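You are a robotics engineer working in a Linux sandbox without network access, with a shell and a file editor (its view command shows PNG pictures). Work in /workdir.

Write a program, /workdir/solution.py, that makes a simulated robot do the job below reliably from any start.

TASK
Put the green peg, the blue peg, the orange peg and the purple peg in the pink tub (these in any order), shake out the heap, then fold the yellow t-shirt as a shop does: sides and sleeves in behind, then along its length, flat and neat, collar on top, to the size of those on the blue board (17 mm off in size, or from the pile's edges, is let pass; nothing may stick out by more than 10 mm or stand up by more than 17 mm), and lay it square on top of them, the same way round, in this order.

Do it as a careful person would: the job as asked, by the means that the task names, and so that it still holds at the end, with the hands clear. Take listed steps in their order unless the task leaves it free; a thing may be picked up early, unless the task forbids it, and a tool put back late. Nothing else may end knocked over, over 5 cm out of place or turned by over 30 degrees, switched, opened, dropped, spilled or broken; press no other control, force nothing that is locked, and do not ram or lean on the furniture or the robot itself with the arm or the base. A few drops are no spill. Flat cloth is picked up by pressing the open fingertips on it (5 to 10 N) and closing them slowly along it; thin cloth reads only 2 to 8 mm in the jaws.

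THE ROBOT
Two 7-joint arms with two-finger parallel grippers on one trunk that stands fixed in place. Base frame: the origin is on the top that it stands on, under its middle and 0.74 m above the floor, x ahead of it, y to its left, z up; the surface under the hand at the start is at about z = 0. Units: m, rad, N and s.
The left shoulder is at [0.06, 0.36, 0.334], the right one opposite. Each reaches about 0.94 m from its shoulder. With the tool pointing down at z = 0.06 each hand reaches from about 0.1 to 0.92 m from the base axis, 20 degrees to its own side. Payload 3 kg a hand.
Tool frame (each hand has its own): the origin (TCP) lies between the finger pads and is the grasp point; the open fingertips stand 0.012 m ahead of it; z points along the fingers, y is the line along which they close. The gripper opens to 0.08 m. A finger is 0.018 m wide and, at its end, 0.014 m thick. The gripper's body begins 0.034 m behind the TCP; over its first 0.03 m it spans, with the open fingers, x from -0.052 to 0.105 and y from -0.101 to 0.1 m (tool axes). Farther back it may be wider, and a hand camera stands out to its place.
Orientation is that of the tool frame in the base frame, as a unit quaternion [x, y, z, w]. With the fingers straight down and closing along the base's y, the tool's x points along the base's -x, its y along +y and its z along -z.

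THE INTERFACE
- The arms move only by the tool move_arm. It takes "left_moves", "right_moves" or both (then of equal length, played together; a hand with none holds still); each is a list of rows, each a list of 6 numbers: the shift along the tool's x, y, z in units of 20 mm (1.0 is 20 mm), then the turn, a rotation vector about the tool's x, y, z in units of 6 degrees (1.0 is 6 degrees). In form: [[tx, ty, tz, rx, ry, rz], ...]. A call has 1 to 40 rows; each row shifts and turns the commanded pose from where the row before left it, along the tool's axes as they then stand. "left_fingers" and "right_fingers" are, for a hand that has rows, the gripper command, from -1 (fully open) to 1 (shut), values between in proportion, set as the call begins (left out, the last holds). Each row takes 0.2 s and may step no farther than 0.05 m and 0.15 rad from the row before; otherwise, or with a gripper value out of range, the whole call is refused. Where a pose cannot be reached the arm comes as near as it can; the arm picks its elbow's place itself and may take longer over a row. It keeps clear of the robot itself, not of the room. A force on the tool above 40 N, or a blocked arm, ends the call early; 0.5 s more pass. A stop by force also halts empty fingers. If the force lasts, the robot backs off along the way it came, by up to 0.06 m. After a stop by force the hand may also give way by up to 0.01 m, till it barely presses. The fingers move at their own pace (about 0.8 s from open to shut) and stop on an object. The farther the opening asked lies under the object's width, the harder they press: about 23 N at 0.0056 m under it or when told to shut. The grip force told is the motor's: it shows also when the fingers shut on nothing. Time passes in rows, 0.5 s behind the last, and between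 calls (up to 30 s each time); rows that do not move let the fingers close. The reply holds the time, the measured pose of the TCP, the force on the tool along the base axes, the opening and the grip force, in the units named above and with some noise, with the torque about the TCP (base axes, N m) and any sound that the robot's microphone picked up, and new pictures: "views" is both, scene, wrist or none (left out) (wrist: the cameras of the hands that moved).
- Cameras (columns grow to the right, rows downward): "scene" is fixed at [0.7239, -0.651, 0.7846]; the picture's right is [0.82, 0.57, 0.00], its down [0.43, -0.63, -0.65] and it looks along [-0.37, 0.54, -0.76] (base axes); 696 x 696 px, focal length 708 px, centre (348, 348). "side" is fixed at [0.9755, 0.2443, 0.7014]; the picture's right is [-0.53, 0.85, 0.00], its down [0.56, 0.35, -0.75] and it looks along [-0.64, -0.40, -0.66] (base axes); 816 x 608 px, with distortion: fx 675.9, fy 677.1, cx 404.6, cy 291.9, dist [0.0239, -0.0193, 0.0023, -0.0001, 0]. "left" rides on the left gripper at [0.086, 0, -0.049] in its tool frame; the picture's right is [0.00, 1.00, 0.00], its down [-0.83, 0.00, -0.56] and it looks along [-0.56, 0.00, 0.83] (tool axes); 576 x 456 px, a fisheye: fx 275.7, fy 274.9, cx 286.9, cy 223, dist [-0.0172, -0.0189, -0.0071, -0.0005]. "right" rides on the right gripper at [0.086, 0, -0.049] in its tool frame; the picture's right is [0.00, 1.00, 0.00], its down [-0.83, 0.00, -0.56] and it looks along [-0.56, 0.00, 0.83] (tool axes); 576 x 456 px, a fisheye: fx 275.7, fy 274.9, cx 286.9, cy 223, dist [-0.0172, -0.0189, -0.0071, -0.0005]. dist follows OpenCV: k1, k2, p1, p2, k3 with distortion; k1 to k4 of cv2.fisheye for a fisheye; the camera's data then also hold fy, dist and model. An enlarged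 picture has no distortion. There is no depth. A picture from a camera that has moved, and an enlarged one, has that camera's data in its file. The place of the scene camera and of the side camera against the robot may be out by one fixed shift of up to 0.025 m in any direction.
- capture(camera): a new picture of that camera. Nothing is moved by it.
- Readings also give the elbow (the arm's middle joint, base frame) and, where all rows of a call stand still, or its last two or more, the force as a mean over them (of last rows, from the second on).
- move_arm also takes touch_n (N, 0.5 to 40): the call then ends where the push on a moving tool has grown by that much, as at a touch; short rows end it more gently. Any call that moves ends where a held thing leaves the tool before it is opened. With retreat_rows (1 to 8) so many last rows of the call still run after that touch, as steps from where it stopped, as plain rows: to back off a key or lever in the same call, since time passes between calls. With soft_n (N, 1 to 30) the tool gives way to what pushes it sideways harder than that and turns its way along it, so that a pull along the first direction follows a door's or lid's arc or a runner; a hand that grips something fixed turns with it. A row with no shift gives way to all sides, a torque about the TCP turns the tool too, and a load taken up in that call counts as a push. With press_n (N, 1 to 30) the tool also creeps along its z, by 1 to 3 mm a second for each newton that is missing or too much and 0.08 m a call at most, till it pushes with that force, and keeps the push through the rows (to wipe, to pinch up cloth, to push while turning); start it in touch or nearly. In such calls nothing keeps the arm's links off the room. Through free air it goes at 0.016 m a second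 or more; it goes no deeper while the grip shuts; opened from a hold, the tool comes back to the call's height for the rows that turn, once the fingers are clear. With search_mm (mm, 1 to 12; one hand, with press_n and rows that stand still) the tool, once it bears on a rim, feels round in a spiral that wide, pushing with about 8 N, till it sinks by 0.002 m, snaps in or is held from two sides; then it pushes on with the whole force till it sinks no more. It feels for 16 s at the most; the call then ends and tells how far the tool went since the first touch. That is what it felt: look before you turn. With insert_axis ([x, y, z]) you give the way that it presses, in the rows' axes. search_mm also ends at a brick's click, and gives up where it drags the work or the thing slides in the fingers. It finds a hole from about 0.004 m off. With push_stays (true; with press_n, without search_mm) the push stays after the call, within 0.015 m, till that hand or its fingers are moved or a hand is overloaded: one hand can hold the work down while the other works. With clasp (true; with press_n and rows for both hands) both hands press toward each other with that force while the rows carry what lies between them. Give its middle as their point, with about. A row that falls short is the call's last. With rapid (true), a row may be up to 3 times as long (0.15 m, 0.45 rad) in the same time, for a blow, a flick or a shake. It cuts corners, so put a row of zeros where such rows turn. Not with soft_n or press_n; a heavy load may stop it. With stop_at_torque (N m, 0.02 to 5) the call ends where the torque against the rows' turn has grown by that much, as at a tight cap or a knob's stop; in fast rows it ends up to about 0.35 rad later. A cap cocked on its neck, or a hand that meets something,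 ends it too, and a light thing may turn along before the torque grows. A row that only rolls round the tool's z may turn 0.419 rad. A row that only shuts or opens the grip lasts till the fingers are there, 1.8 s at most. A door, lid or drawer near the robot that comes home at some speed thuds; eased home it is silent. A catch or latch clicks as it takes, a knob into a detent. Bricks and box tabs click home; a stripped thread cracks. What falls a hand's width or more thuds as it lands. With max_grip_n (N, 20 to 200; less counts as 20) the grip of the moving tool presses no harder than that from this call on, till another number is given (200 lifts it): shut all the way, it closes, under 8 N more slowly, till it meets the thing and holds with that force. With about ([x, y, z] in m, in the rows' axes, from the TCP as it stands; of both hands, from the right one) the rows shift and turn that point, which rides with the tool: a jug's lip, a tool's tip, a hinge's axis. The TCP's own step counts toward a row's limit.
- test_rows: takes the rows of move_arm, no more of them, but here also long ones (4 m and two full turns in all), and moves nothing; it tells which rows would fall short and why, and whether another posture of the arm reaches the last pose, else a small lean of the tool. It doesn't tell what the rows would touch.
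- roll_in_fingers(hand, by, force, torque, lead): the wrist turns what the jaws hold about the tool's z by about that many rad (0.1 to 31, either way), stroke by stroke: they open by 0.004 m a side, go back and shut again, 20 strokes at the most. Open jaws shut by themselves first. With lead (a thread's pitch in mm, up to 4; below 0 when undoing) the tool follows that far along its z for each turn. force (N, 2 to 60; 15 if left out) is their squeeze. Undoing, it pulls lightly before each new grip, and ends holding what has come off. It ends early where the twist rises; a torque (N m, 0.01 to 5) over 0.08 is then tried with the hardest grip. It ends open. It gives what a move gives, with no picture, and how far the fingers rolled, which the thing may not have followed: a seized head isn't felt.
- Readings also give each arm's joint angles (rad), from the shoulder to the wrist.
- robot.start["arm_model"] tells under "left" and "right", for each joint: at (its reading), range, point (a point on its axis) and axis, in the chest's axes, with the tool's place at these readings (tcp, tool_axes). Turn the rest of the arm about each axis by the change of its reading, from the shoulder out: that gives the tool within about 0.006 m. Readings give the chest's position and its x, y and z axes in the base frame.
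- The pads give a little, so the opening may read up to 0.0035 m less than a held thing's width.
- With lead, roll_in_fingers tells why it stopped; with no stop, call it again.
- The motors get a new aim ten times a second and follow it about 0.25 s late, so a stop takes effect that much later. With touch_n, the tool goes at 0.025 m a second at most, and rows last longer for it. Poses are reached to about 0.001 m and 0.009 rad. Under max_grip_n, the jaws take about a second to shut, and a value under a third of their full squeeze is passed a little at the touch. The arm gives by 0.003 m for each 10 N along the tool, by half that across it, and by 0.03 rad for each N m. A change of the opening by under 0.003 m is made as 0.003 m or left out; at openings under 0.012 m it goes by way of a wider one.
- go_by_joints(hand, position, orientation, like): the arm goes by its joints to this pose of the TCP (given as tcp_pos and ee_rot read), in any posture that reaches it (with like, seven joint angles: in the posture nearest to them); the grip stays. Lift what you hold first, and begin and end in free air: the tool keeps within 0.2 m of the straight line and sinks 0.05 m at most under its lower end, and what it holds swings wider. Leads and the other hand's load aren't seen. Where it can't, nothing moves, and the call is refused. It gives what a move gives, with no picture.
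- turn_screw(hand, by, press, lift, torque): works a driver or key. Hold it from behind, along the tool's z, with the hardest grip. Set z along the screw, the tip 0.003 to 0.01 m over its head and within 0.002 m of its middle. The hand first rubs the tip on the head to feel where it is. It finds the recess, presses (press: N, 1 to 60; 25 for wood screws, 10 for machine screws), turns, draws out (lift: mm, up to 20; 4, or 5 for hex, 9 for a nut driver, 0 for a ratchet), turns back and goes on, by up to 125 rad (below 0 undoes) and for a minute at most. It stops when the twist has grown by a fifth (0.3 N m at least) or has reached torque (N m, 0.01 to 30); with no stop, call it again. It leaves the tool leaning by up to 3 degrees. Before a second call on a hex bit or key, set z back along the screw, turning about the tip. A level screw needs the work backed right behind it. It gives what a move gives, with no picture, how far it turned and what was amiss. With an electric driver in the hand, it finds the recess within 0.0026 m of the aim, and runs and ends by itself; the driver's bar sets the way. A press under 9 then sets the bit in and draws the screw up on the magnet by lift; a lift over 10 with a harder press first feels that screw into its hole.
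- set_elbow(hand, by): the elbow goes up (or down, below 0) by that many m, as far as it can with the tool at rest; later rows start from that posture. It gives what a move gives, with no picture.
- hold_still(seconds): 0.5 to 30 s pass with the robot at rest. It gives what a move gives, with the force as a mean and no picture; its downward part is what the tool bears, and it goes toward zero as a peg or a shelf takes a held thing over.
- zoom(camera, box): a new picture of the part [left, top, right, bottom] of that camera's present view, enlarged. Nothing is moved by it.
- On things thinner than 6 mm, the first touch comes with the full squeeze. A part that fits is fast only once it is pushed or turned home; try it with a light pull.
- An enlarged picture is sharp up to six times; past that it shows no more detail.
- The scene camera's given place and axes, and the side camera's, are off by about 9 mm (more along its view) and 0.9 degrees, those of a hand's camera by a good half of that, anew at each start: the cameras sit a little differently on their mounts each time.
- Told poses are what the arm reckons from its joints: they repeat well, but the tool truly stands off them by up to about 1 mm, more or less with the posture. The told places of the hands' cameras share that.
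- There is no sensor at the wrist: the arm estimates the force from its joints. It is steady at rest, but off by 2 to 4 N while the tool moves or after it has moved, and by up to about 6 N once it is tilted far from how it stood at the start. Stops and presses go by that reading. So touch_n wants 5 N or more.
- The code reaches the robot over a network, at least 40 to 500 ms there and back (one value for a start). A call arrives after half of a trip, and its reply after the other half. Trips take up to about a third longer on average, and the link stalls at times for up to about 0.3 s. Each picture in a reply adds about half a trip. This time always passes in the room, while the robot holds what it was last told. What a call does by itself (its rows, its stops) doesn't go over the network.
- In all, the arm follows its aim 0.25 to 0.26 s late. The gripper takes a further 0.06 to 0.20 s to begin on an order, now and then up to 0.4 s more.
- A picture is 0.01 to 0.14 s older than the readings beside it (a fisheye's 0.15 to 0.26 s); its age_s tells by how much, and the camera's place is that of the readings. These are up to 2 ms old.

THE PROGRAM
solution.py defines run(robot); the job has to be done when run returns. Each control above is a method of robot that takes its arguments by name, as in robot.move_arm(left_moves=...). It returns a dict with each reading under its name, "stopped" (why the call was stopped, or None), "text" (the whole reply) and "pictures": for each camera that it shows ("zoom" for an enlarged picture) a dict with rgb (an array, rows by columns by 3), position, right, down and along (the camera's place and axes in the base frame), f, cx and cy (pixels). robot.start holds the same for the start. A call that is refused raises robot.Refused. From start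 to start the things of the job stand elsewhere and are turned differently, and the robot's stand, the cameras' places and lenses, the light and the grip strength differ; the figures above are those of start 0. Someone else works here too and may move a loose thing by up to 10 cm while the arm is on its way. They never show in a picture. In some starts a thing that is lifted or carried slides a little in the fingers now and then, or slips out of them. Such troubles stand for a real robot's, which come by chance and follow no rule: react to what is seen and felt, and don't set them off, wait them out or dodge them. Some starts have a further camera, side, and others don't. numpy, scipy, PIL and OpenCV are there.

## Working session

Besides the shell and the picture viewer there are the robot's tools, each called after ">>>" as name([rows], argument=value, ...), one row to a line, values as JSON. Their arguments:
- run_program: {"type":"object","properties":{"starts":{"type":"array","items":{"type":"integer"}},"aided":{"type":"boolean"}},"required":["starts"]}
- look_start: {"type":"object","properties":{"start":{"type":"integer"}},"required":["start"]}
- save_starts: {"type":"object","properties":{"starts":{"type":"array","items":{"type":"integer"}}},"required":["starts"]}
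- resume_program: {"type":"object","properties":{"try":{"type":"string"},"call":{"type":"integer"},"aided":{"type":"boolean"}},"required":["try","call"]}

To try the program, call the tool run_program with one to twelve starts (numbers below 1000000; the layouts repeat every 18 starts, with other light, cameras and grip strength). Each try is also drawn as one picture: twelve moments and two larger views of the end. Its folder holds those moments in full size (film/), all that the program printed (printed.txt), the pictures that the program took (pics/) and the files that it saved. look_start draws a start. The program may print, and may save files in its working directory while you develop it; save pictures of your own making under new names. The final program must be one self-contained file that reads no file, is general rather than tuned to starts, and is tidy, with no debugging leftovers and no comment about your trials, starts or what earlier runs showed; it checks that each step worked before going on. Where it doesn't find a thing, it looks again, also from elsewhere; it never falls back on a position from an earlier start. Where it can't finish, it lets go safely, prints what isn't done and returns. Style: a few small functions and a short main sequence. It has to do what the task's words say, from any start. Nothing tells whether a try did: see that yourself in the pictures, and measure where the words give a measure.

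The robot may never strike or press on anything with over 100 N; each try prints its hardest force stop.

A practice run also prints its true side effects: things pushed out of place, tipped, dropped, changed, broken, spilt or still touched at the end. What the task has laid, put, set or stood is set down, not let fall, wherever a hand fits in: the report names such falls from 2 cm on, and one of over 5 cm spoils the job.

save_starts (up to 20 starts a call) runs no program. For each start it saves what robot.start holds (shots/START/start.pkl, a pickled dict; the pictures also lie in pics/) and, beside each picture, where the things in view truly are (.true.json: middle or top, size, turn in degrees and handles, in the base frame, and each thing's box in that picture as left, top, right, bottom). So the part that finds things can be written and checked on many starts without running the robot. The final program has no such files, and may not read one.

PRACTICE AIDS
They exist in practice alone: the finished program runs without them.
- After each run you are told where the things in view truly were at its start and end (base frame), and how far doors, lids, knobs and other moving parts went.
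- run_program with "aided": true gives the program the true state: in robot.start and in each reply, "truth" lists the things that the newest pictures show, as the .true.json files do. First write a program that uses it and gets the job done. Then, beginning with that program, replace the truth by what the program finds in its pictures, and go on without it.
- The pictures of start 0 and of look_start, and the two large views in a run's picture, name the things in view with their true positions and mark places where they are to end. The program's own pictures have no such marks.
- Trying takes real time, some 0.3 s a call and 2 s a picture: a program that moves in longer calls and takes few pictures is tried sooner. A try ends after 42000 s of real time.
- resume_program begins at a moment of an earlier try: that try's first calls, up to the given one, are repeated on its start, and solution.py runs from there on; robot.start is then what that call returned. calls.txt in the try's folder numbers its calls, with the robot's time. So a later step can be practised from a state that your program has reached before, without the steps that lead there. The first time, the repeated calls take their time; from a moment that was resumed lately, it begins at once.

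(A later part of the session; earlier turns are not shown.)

View /workdir/dev/v/a.jpg

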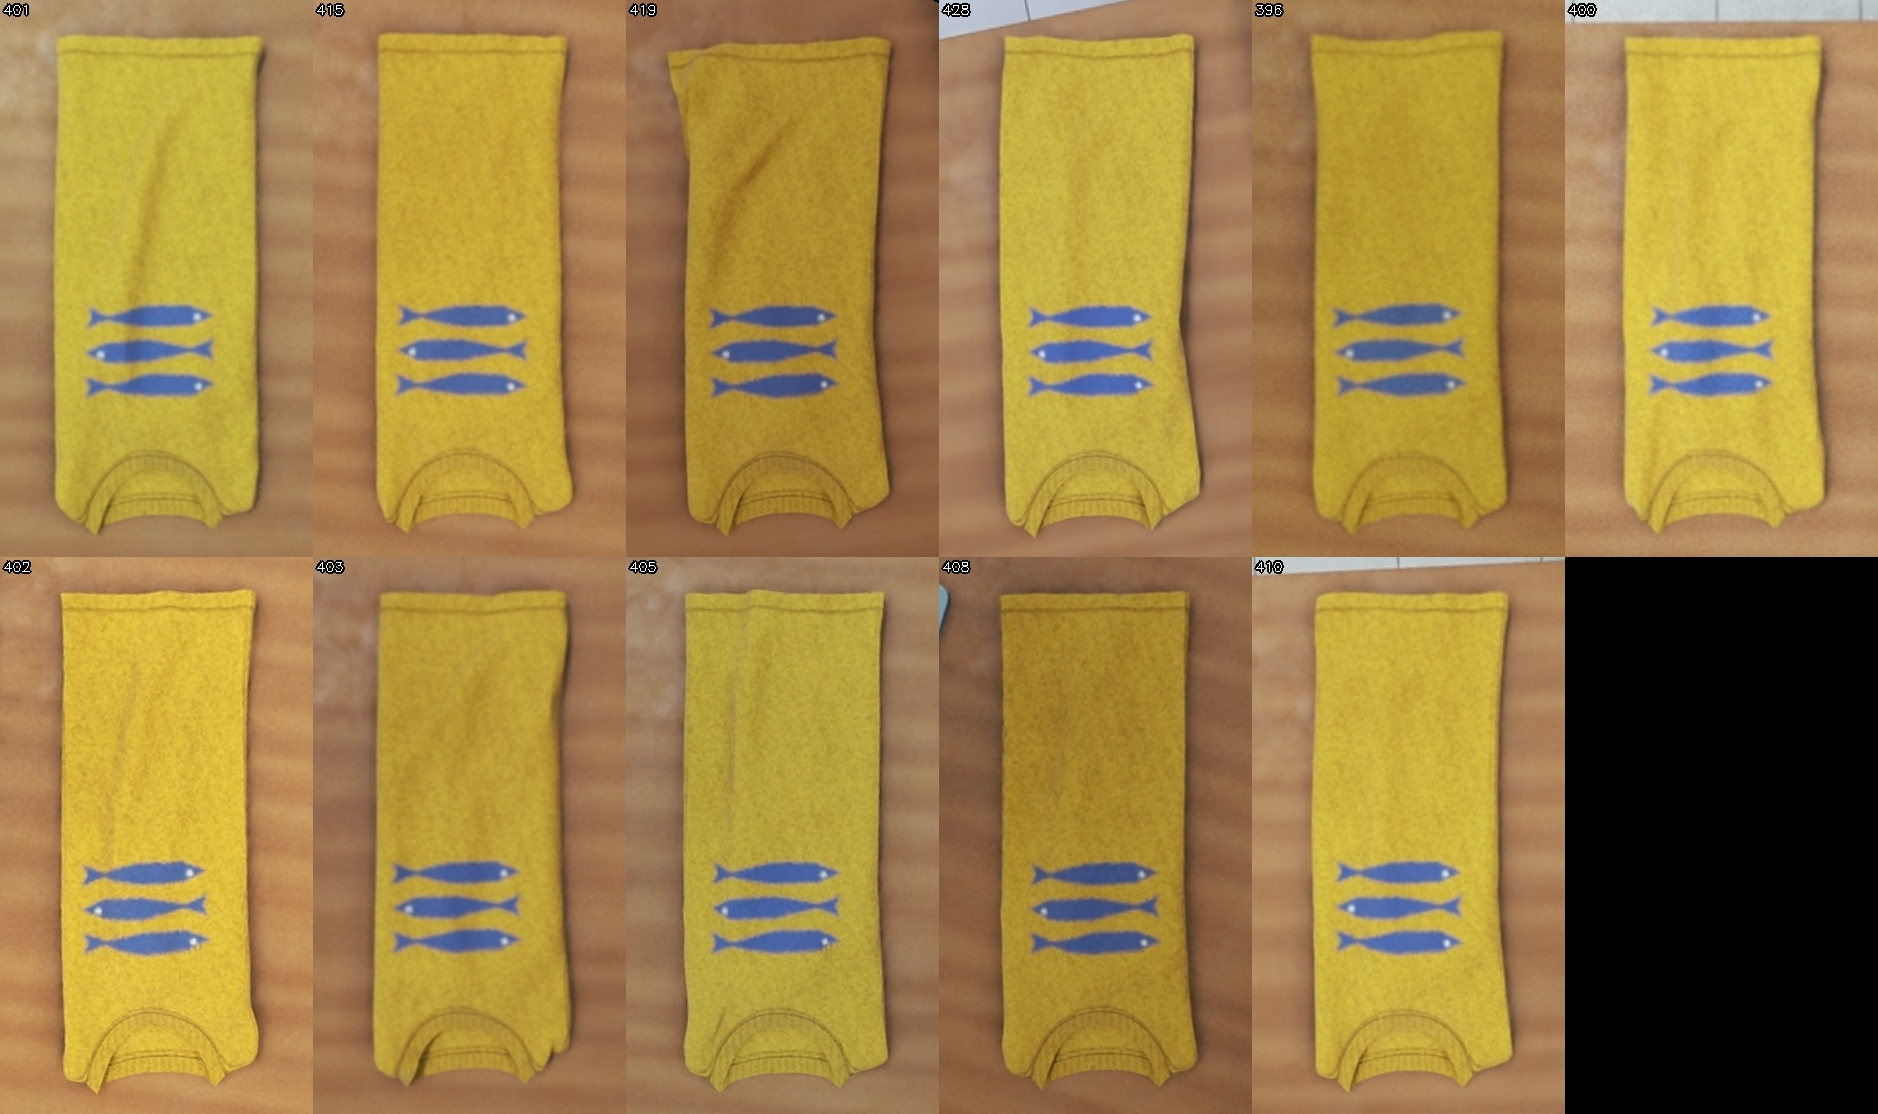

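```bash
cd /workdir; cat src/p3_things.py; cat src/p2_eyes.py; head -50 runs/036_start397/log.txt | tail -12 | cut -c1-250; ls runs/036_start397/pics | tr '\n' ' '
```

```text
# ---------------------------------------------------------------- the things on the table

def covered(views, grid, z, *colours):
    """The cells where some view shows one of the colours."""
    return np.any([opened(view.shows(grid, z, *colours) == 1, 1) for view in views], 0)


def agreed(views, grid, heights, *colours):
    """The cells that are seen, and where no view shows anything but these colours at any of the heights."""
    seen = np.array([view.shows(grid, z, *colours) for view in views for z in heights])
    return (seen == 1).any(0) & (seen != 0).all(0)


def inside(grid, middle, size, yaw):
    return (abs((grid - middle) @ heading(np.array([yaw, yaw + 90])).T) < np.asarray(size) / 2).all(-1)


def hull(mask):
    return cv2.fillConvexPoly(np.zeros(mask.shape, "u1"), cv2.convexHull(cv2.findNonZero(mask.astype("u1"))), 1) > 0


class Table:
    """Where cloth may lie, and how high things stand."""

    def __init__(self, views, pile=None):
        seen = np.array([view.shows(TABLE, 0, "table", "yellow") for view in views])
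        top = inside(TABLE, *box_round(TABLE[blobs(opened((seen == 1).sum(0) > 0.4 * (seen >= 0).sum(0), 4))[0]]))
        bare = closed(covered(views, TABLE, 0, "table", "yellow") & top, 5)
        tall = opened(~bare & ~covered(views, TABLE, 0.045, "table", "yellow") & top, 6)
        if pile:
            tall &= ~inside(TABLE, pile.middle, pile.size + 0.07, pile.yaw)
            bare &= ~inside(TABLE, (pile.middle + pile.in_reach()) / 2, pile.size + 0.02, pile.yaw)
        self.room = (ndimage.distance_transform_edt(bare) - ndimage.distance_transform_edt(~bare)) * 0.003
        self.height = np.zeros(bare.shape)
        self.add(cv2.dilate(tall.astype("u1"), disc(2)) > 0, 0.062)
        self.without_pile = self.height
        if pile:
            self.set_pile(pile)

    def set_pile(self, pile):
        self.height = self.without_pile
        self.add(inside(TABLE, pile.middle, pile.size + 0.03, pile.yaw), 0.008)
        self.add(inside(TABLE, pile.middle, pile.size, pile.yaw), pile.top)

    def add(self, mask, top):
        """Enter a thing of some height, with a steep slope round it."""
        if mask.any():
            self.height = np.maximum(self.height, top - 0.009 * ndimage.distance_transform_edt(~mask))

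    @staticmethod
    def read(layer, points):
        return ndimage.map_coordinates(layer, np.moveaxis(points[..., :2] - TABLE[0, 0], -1, 0) / 0.003, order=1, mode="nearest")

    def headroom(self, poses):
        """How far a gripper stays over what is under it."""
        points = on_tool(poses, UNDERSIDE)
        return (points[..., 2] - self.read(self.height, points)).min(1)


def find_tub(views, grid=TABLE):
    """The tub's middle and the bearing of a side."""
    for blob in blobs(opened(closed(covered(views, grid, 0.03, "pink"), 2), 4), 500)[:1]:
        near = grid_about(grid[blob].mean(0), 0.13)
        layers = [view.shows(near, z, "pink") for view in views for z in (0.012, 0.052)]
        outlines = [blobs(opened(closed(layer == 1, 2), 3), 1500)[:1]
                    for layer in layers if not np.isnan(layer[norm(near - near[65, 65]) < 0.08]).any()]
        outlines = [hull(found[0]) for found in outlines if found]
        if outlines:
            body = np.mean(outlines, 0) > 0.8
            if body.any():
                middle, size, yaw = box_round(near[body])
                if 0.085 < size[1] and size[0] < 0.135:
                    return middle, yaw
    return None


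class Pile:
    """The folded shirts: middle, size (length, width), top, and the bearing from collar to fold."""

    top = 0.052

    def __init__(self, views, before=None):
        boards = [box_round(TABLE[blob]) for blob in blobs(closed(covered(views, TABLE, 0.008, "board"), 5), 300)]
        boards = [board for board in boards if 0.22 < board[1][0] < 0.32 and 0.18 < board[1][1] < 0.27]
        if not boards and not before:
            raise Trouble("the blue board isn't in sight")
        middle, size, yaw = boards[0] if boards else (before.middle, before.size + 0.025, before.yaw)
        grid = grid_about(middle, size / 2 + 0.01, yaw)
        views = [view for view in views if not np.isnan(view.shows(grid, 0.04, "table")).any()]
        if not views:
            raise Trouble("the pile isn't in full view")
        view = min(views, key=lambda view: norm(view.mount()[0][:2] - middle))
        shirts = blobs(opened(view.shows(grid, 0.04, "table", "board") == 0, 5))[0]
        spread = grid[shirts] @ heading(np.array([yaw, yaw + 90])).T
        low, high = np.percentile(spread, [0.3, 99.7], 0)
        self.middle, self.size = (low + high) / 2 @ heading(np.array([yaw, yaw + 90])), high - low
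        face = view.sample(view.grey, grid_about(self.middle, self.size / 2 * [0.8, 0.6], yaw), 0.048)
        seams = np.nan_to_num(cv2.GaussianBlur(face, (0, 0), 1) - cv2.GaussianBlur(face, (0, 0), 4)) ** 2
        first, last = seams[:len(seams) // 3].mean(), seams[-len(seams) // 3:].mean()
        self.yaw = wrap(near(yaw, before.yaw) if before else yaw if first > last else yaw + 180)
        # The outline leaves out the collar's points and the rounding of the sides.
        self.middle, self.size = self.middle - 0.0055 * heading(self.yaw), self.size + [0.012, 0.008]

    def quarter(self, vector):
        """Which of the pile's four directions, counted from its own bearing, is nearest to a vector."""
        return int(np.round((bearing(vector) - self.yaw) / 90))

    def in_reach(self):
        """Its middle, or else the nearest place along one of its axes where both hands can work on it."""
        toward = max((SHOULDER[hand][:2] - self.middle for hand in HANDS), key=norm)
        way = heading(self.yaw + 90 * self.quarter(toward))
        return self.middle + way * max(norm(toward) - BOTH_HANDS, 0) / (way @ unit(toward))


# ---------------------------------------------------------------- seeing

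CELL = 0.002
# Each colour as a range of directions (degrees) and of distances from the table's own colour, in log chroma.
COLOURS = {"table": (0, 360, 0, 0.17), "yellow": (80, 135, 0.2, 9), "green": (140, 195, 0.25, 9),
           "orange": (15, 78, 0.19, 9), "blue": (195, 255, 0.6, 9), "purple": (258, 310, 0.3, 9),
           "pink": (262, 325, 0.24, 0.8), "board": (200, 240, 0.56, 0.9), "white": (205, 250, 0.3, 0.55)}


class View:
    """One picture from a hand's camera."""

    def __init__(self, eyes, hand, picture, tool):
        self.eyes, self.hand, self.picture, self.tool = eyes, hand, picture, tool
        light = np.log(cv2.GaussianBlur(picture["rgb"].astype("f4"), (0, 0), 0.7) + 8)
        self.grey, chroma = light.mean(2), -np.diff(light, axis=2)
        if hand not in eyes.table_colour:
            wood = chroma[(chroma.min(2) > 0.12) & (np.ptp(chroma, axis=2) < 0.3)]
            eyes.table_colour[hand] = np.median(wood, 0)
        self.chroma, self.sampled = (chroma - eyes.table_colour[hand]).astype("f4"), None

    def mount(self, error=None):
        """The camera's place and axes, put right by the error of its mount."""
        error = self.eyes.error[self.hand] if error is None else error
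        axes = np.array([self.picture[name] for name in ("right", "down", "along")])
        return (self.picture["position"] + self.tool.apply(error[:3]),
                Rotation.from_rotvec(self.tool.apply(error[3:])).apply(axes))

    def pixels(self, points):
        """Where points show in the picture; far outside it where the fingers hide them."""
        position, axes = self.mount()
        x, y, z = np.moveaxis((points - position) @ axes.T, -1, 0)
        scale, picture = 1 / np.maximum(z, 1e-3), self.picture
        if "dist" in picture:
            angle = np.arctan2(np.hypot(x, y), z)
            scale = angle * np.polyval([*picture["dist"][::-1], 1], angle ** 2) / (np.hypot(x, y) + 1e-9)
        pixels = np.stack([picture["cx"] + picture["f"] * scale * x,
                           picture["cy"] + picture.get("fy", picture["f"]) * scale * y], -1)
        return np.where(((y < 0.27 * z) & (z > 0.55 * np.hypot(x, y)))[..., None], pixels, -99).astype("f4")

    def sample(self, layer, grid, z):
        """A layer of the picture as it falls on a grid of places at one height; NaN where unseen."""
        pixels = self.pixels(np.dstack([grid, np.full(grid.shape[:2], z)]))
        return cv2.remap(layer, pixels, None, cv2.INTER_LINEAR, borderValue=(np.nan,) * 4)

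    def shows(self, grid, z, *colours):
        """1 where one of the colours shows on the grid, 0 where none does, NaN where unseen."""
        key = grid.shape, *grid[0, :2].ravel(), z, *self.eyes.error[self.hand]
        if not self.sampled or self.sampled[0] != key:
            chroma = self.sample(self.chroma, grid, z)
            self.sampled = key, bearing(chroma) % 360, norm(chroma)
        _, hue, strength = self.sampled
        found = [(hue >= a) & (hue <= b) & (strength >= low) & (strength < high)
                 for a, b, low, high in map(COLOURS.get, colours)]
        return np.where(np.isnan(strength), np.nan, np.any(found, 0))


def grid_about(middle, half, yaw=0.0, cell=CELL):
    """Places on the table round a point; rows run along yaw, columns to its left."""
    along, across = (np.arange(-round(h / cell), round(h / cell) + 1) * cell for h in np.broadcast_to(half, 2))
    return np.asarray(middle) + along[:, None, None] * heading(yaw) + across[None, :, None] * heading(yaw + 90)


TABLE = grid_about([0.5, 0], [0.62, 1.0], cell=0.003)


def disc(radius):
    return cv2.getStructuringElement(cv2.MORPH_ELLIPSE, (2 * radius + 1,) * 2)


def opened(mask, radius):
    return cv2.morphologyEx(mask.astype("u1"), cv2.MORPH_OPEN, disc(radius)) > 0


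def closed(mask, radius):
    return cv2.morphologyEx(mask.astype("u1"), cv2.MORPH_CLOSE, disc(radius)) > 0


def blobs(mask, least=1):
    """The connected parts of a mask with at least so many cells, the largest first."""
    count, labels, stats, _ = cv2.connectedComponentsWithStats(mask.astype("u1"))
    return [labels == i for i in sorted(range(1, count), key=lambda i: -stats[i, 4]) if stats[i, 4] >= least]


def box_round(points):
    """The smallest rectangle round points: middle, (length, width), and the bearing of its length."""
    middle, size, yaw = cv2.minAreaRect(points.astype("f4"))
    return np.array(middle), np.array(sorted(size)[::-1]), yaw if size[0] >= size[1] else yaw + 90


class Eyes:
    """The two hand cameras."""

    def __init__(self):
        self.error = {hand: np.zeros(6) for hand in HANDS}
        self.table_colour = {}

    def view(self, state, hand, name=None):
        return View(self, hand, state["pictures"][name or hand], Rotation.from_quat(state[hand + "_ee_rot"]))

    def calibrate(self, sightings):
        """Find the mounts' errors from (view, name, place) sightings of pegs that lie still."""
        rays = []
        for view, name, place in sightings:
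            position, axes = view.mount()
            rays.append(axes @ (np.r_[place, PEG_Z] - position))
        names = np.array([name for _, name, _ in sightings])

        def misses(values):
            errors, places = dict(zip(HANDS, values.reshape(2, 6) * MOUNT_PLAY)), []
            for (view, _, _), ray in zip(sightings, rays):
                position, axes = view.mount(errors[view.hand])
                way = ray @ axes
                places.append(position[:2] + way[:2] * (PEG_Z - position[2]) / way[2])
            places, weights = np.array(places), 1 / (0.0005 + 0.003 * norm(np.array(rays)))
            for name in set(names):
                places[names == name] -= np.average(places[names == name], 0, weights[names == name] ** 2)
            return np.r_[(places * weights[:, None]).ravel(), values]

        self.error = dict(zip(HANDS, least_squares(misses, np.zeros(12), loss="soft_l1").x.reshape(2, 6) * MOUNT_PLAY))


PEG_Z = 0.013
MOUNT_PLAY = np.array([0.004] * 3 + [0.007] * 3)


def pegs_in(view, colour, grid):
    """Middle and bearing of all that looks like a peg of that colour on the bare table."""
    seen, table, found = view.shows(grid, PEG_Z, colour), view.shows(grid, PEG_Z, "table") == 1, []
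    glare = view.shows(grid, PEG_Z, "yellow" if colour == "orange" else colour)
    cell = norm(grid[1, 0] - grid[0, 0])
    for blob in blobs(closed(seen + glare > 0, 1), 0.0005 / cell ** 2):
        middle, (length, width), _ = box_round(grid[blob])
        rim = (cv2.dilate(blob.astype("u1"), disc(round(0.012 / cell))) > 0) & ~blob
        shaped = 0.052 < length < 0.095 and 0.011 < width < 0.048
        if shaped and seen[blob].mean() > 0.15 and table[rim].mean() > 0.35 and not np.isnan(seen[rim]).any():
            found.append((grid[blob].mean(0), bearing(np.linalg.eigh(np.cov(grid[blob].T))[1][:, 1])))
    return found
39 move_arm put_pegs_away/survey/travel/play t=106.1 real=159  | l17 [0.4809, 0.542, 0.4212] [19, 22, 0] F[0.0, -1.0, -0.2] g0.0399 0.1 el[0.3, -0.1, -0.7, 1.9, -0.1, 1.7, -0.0] | r17 [0.5216, 0.0348, 0.2903] [30, 15, 0] F[-0.6, 2.3, -0.1] g0.0247 0.
40 move_arm put_pegs_away/survey/travel/play t=109.8 real=165  | l14 [0.4284, 0.2197, 0.6265] [0, 18, 0] F[1.2, 1.6, -1.0] g0.0399 0.0 el[0.6, -0.2, -0.3, 1.5, 0.1, 2.2, 0.4] | r14 [0.4263, -0.2991, 0.6284] [0, 18, 0] F[0.0, 2.3, 0.4] g0.0247 0.0 el[
   PILE [0.2168 0.223 ] [0.292 0.244] -118.5 TRUE None
41 move_arm look/go/travel/play t=116.2 real=175  | l18 [0.3009, 0.6609, 0.3213] [0, 0, 0] F[1.7, -0.3, -0.9] g0.0399 0.0 el[0.2, -0.9, -1.0, 2.5, -0.7, 1.3, -0.3] | r18 [0.3045, 0.247, 0.3422] [15, 22, 0] F[-0.4, 1.8, 0.4] g0.0247 0.0 el[1.3, 0.5, -
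42 zoom fold_shirt/see_pile/look_saved/look t=None real=177 
       ['1.71 times; it has an f, cx and cy of its own']
43 go_by_joints see_pile/look_saved/look/untwist t=119.0 real=179  left [0.3, 0.6601, 0.3202] [-0.749, -0.494, -0.141, 2.594, -0.075, 1.042, -0.834]
   PILE [0.2131 0.2277] [0.228 0.188] -118.6 TRUE None
44 move_arm look/go/travel/play t=124.4 real=187  | l23 [0.3001, 0.66, 0.3202] [0, 0, 0] F[0.2, -1.1, -1.4] g0.0399 0.0 el[-0.7, -0.5, -0.1, 2.6, -0.1, 1.0, -0.8] | r23 [0.5645, -0.5548, 0.4185] [-21, 22, 0] F[0.0, 3.2, 1.4] g0.0247 0.0 el[0.4, 0.3, 
45 zoom fold_shirt/see_shirt/look_saved/look t=None real=188 
       ['1.22 times; it has an f, cx and cy of its own']
46 go_by_joints see_shirt/look_saved/look/untwist t=127.4 real=191  right [0.3797, -0.5802, 0.3203] [-0.492, -0.482, -0.106, 2.587, -0.052, 1.033, -0.82]
000_left.json 000_left.png 000_right.json 000_right.png 000_scene.json 000_scene.png 000_side.json 000_side.png 001_left.json 001_left.png 001_right.json 001_right.png 002_left.json 002_left.png 002_right.json 002_right.png 004_left.json 004_left.png 004_right.json 004_right.png 005_left.json 005_left.png 005_right.json 005_right.png 007_left.json 007_left.png 007_right.json 007_right.png 008_left.json 008_left.png 008_right.json 008_right.png 013_right.json 013_right.png 019_left.json 019_left.png 019_right.json 019_right.png 024_right.json 024_right.png 029_left.json 029_left.png 029_right.json 029_right.png 034_right.json 034_right.png 040_left.json 040_left.png 040_right.json 040_right.png 045_right.json 045_right.png 051_left.json 051_left.png 051_right.json 051_right.png 052_left.json 052_left.png 052_right.json 052_right.png 054_left.json 054_left.png 054_right.json 054_right.png 055_left.json 055_left.png 055_right.json 055_right.png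 057_zoom.json 057_zoom.png 059_left.json 059_left.png 059_right.json 059_right.png 061_zoom.json 061_zoom.png 071_left.json 071_left.png 071_right.json 071_right.png 073_zoom.json 073_zoom.png 074_left.json 074_left.png 074_right.json 074_right.png 075_zoom.json 075_zoom.png 076_left.json 076_left.png 076_right.json 076_right.png 077_zoom.json 077_zoom.png 078_left.json 078_left.png 078_right.json 078_right.png 079_zoom.json 079_zoom.png 080_left.json 080_left.png 080_right.json 080_right.png 082_zoom.json 082_zoom.png 083_left.json 083_left.png 083_right.json 083_right.png 084_zoom.json 084_zoom.png 085_left.json 085_left.png 085_right.json 085_right.png 086_zoom.json 086_zoom.png 087_left.json 087_left.png 087_right.json 087_right.png 088_zoom.json 088_zoom.png 089_left.json 089_left.png 089_right.json 089_right.png 091_zoom.json 091_zoom.png 092_left.json 092_left.png 092_right.json 092_right.png 093_zoom.json 093_zoom.png 094_left.json 094_left.png 094_right.json 094_right.png 095_zoom.json 095_zoom.png 
```

```bash
cd /workdir; ls; wc -l src/*
```

```text
__pycache__
dev
pics
runs
shots
solution.py
src
start0
  323 src/p1_core.py
  140 src/p2_eyes.py
  114 src/p3_things.py
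  174 src/p4_work.py
  115 src/p5_pegs.py
  505 src/p6_cloth.py
 1371 total
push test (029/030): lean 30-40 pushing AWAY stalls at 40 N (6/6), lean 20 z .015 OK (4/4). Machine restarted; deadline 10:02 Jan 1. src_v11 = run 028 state
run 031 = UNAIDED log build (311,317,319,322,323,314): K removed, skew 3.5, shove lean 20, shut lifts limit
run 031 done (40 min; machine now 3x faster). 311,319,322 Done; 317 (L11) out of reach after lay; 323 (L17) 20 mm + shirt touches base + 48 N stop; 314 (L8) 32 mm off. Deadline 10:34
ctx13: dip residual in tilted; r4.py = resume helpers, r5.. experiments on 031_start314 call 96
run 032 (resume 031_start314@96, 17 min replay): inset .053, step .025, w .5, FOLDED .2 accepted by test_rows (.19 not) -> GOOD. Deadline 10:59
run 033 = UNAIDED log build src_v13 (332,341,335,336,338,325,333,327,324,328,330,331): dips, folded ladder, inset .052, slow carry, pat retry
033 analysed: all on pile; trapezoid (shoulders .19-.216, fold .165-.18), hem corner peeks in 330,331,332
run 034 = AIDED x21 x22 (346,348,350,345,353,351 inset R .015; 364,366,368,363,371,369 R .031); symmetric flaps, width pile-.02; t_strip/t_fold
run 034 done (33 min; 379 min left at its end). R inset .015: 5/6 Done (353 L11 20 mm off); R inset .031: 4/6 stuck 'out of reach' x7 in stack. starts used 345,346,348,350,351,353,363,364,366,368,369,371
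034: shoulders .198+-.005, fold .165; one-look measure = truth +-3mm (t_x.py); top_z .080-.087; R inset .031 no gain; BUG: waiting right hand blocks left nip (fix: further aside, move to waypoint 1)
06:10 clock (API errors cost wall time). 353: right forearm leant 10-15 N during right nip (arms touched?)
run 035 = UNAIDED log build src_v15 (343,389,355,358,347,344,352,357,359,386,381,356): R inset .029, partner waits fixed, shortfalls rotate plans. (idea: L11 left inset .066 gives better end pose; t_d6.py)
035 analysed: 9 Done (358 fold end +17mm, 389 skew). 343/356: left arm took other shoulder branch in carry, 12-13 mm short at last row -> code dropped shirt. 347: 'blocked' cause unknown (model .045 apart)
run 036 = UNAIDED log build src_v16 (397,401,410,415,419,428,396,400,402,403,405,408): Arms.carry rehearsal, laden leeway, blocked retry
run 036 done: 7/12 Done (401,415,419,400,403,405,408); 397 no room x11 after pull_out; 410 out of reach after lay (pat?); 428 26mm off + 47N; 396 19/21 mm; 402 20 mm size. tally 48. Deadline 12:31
```

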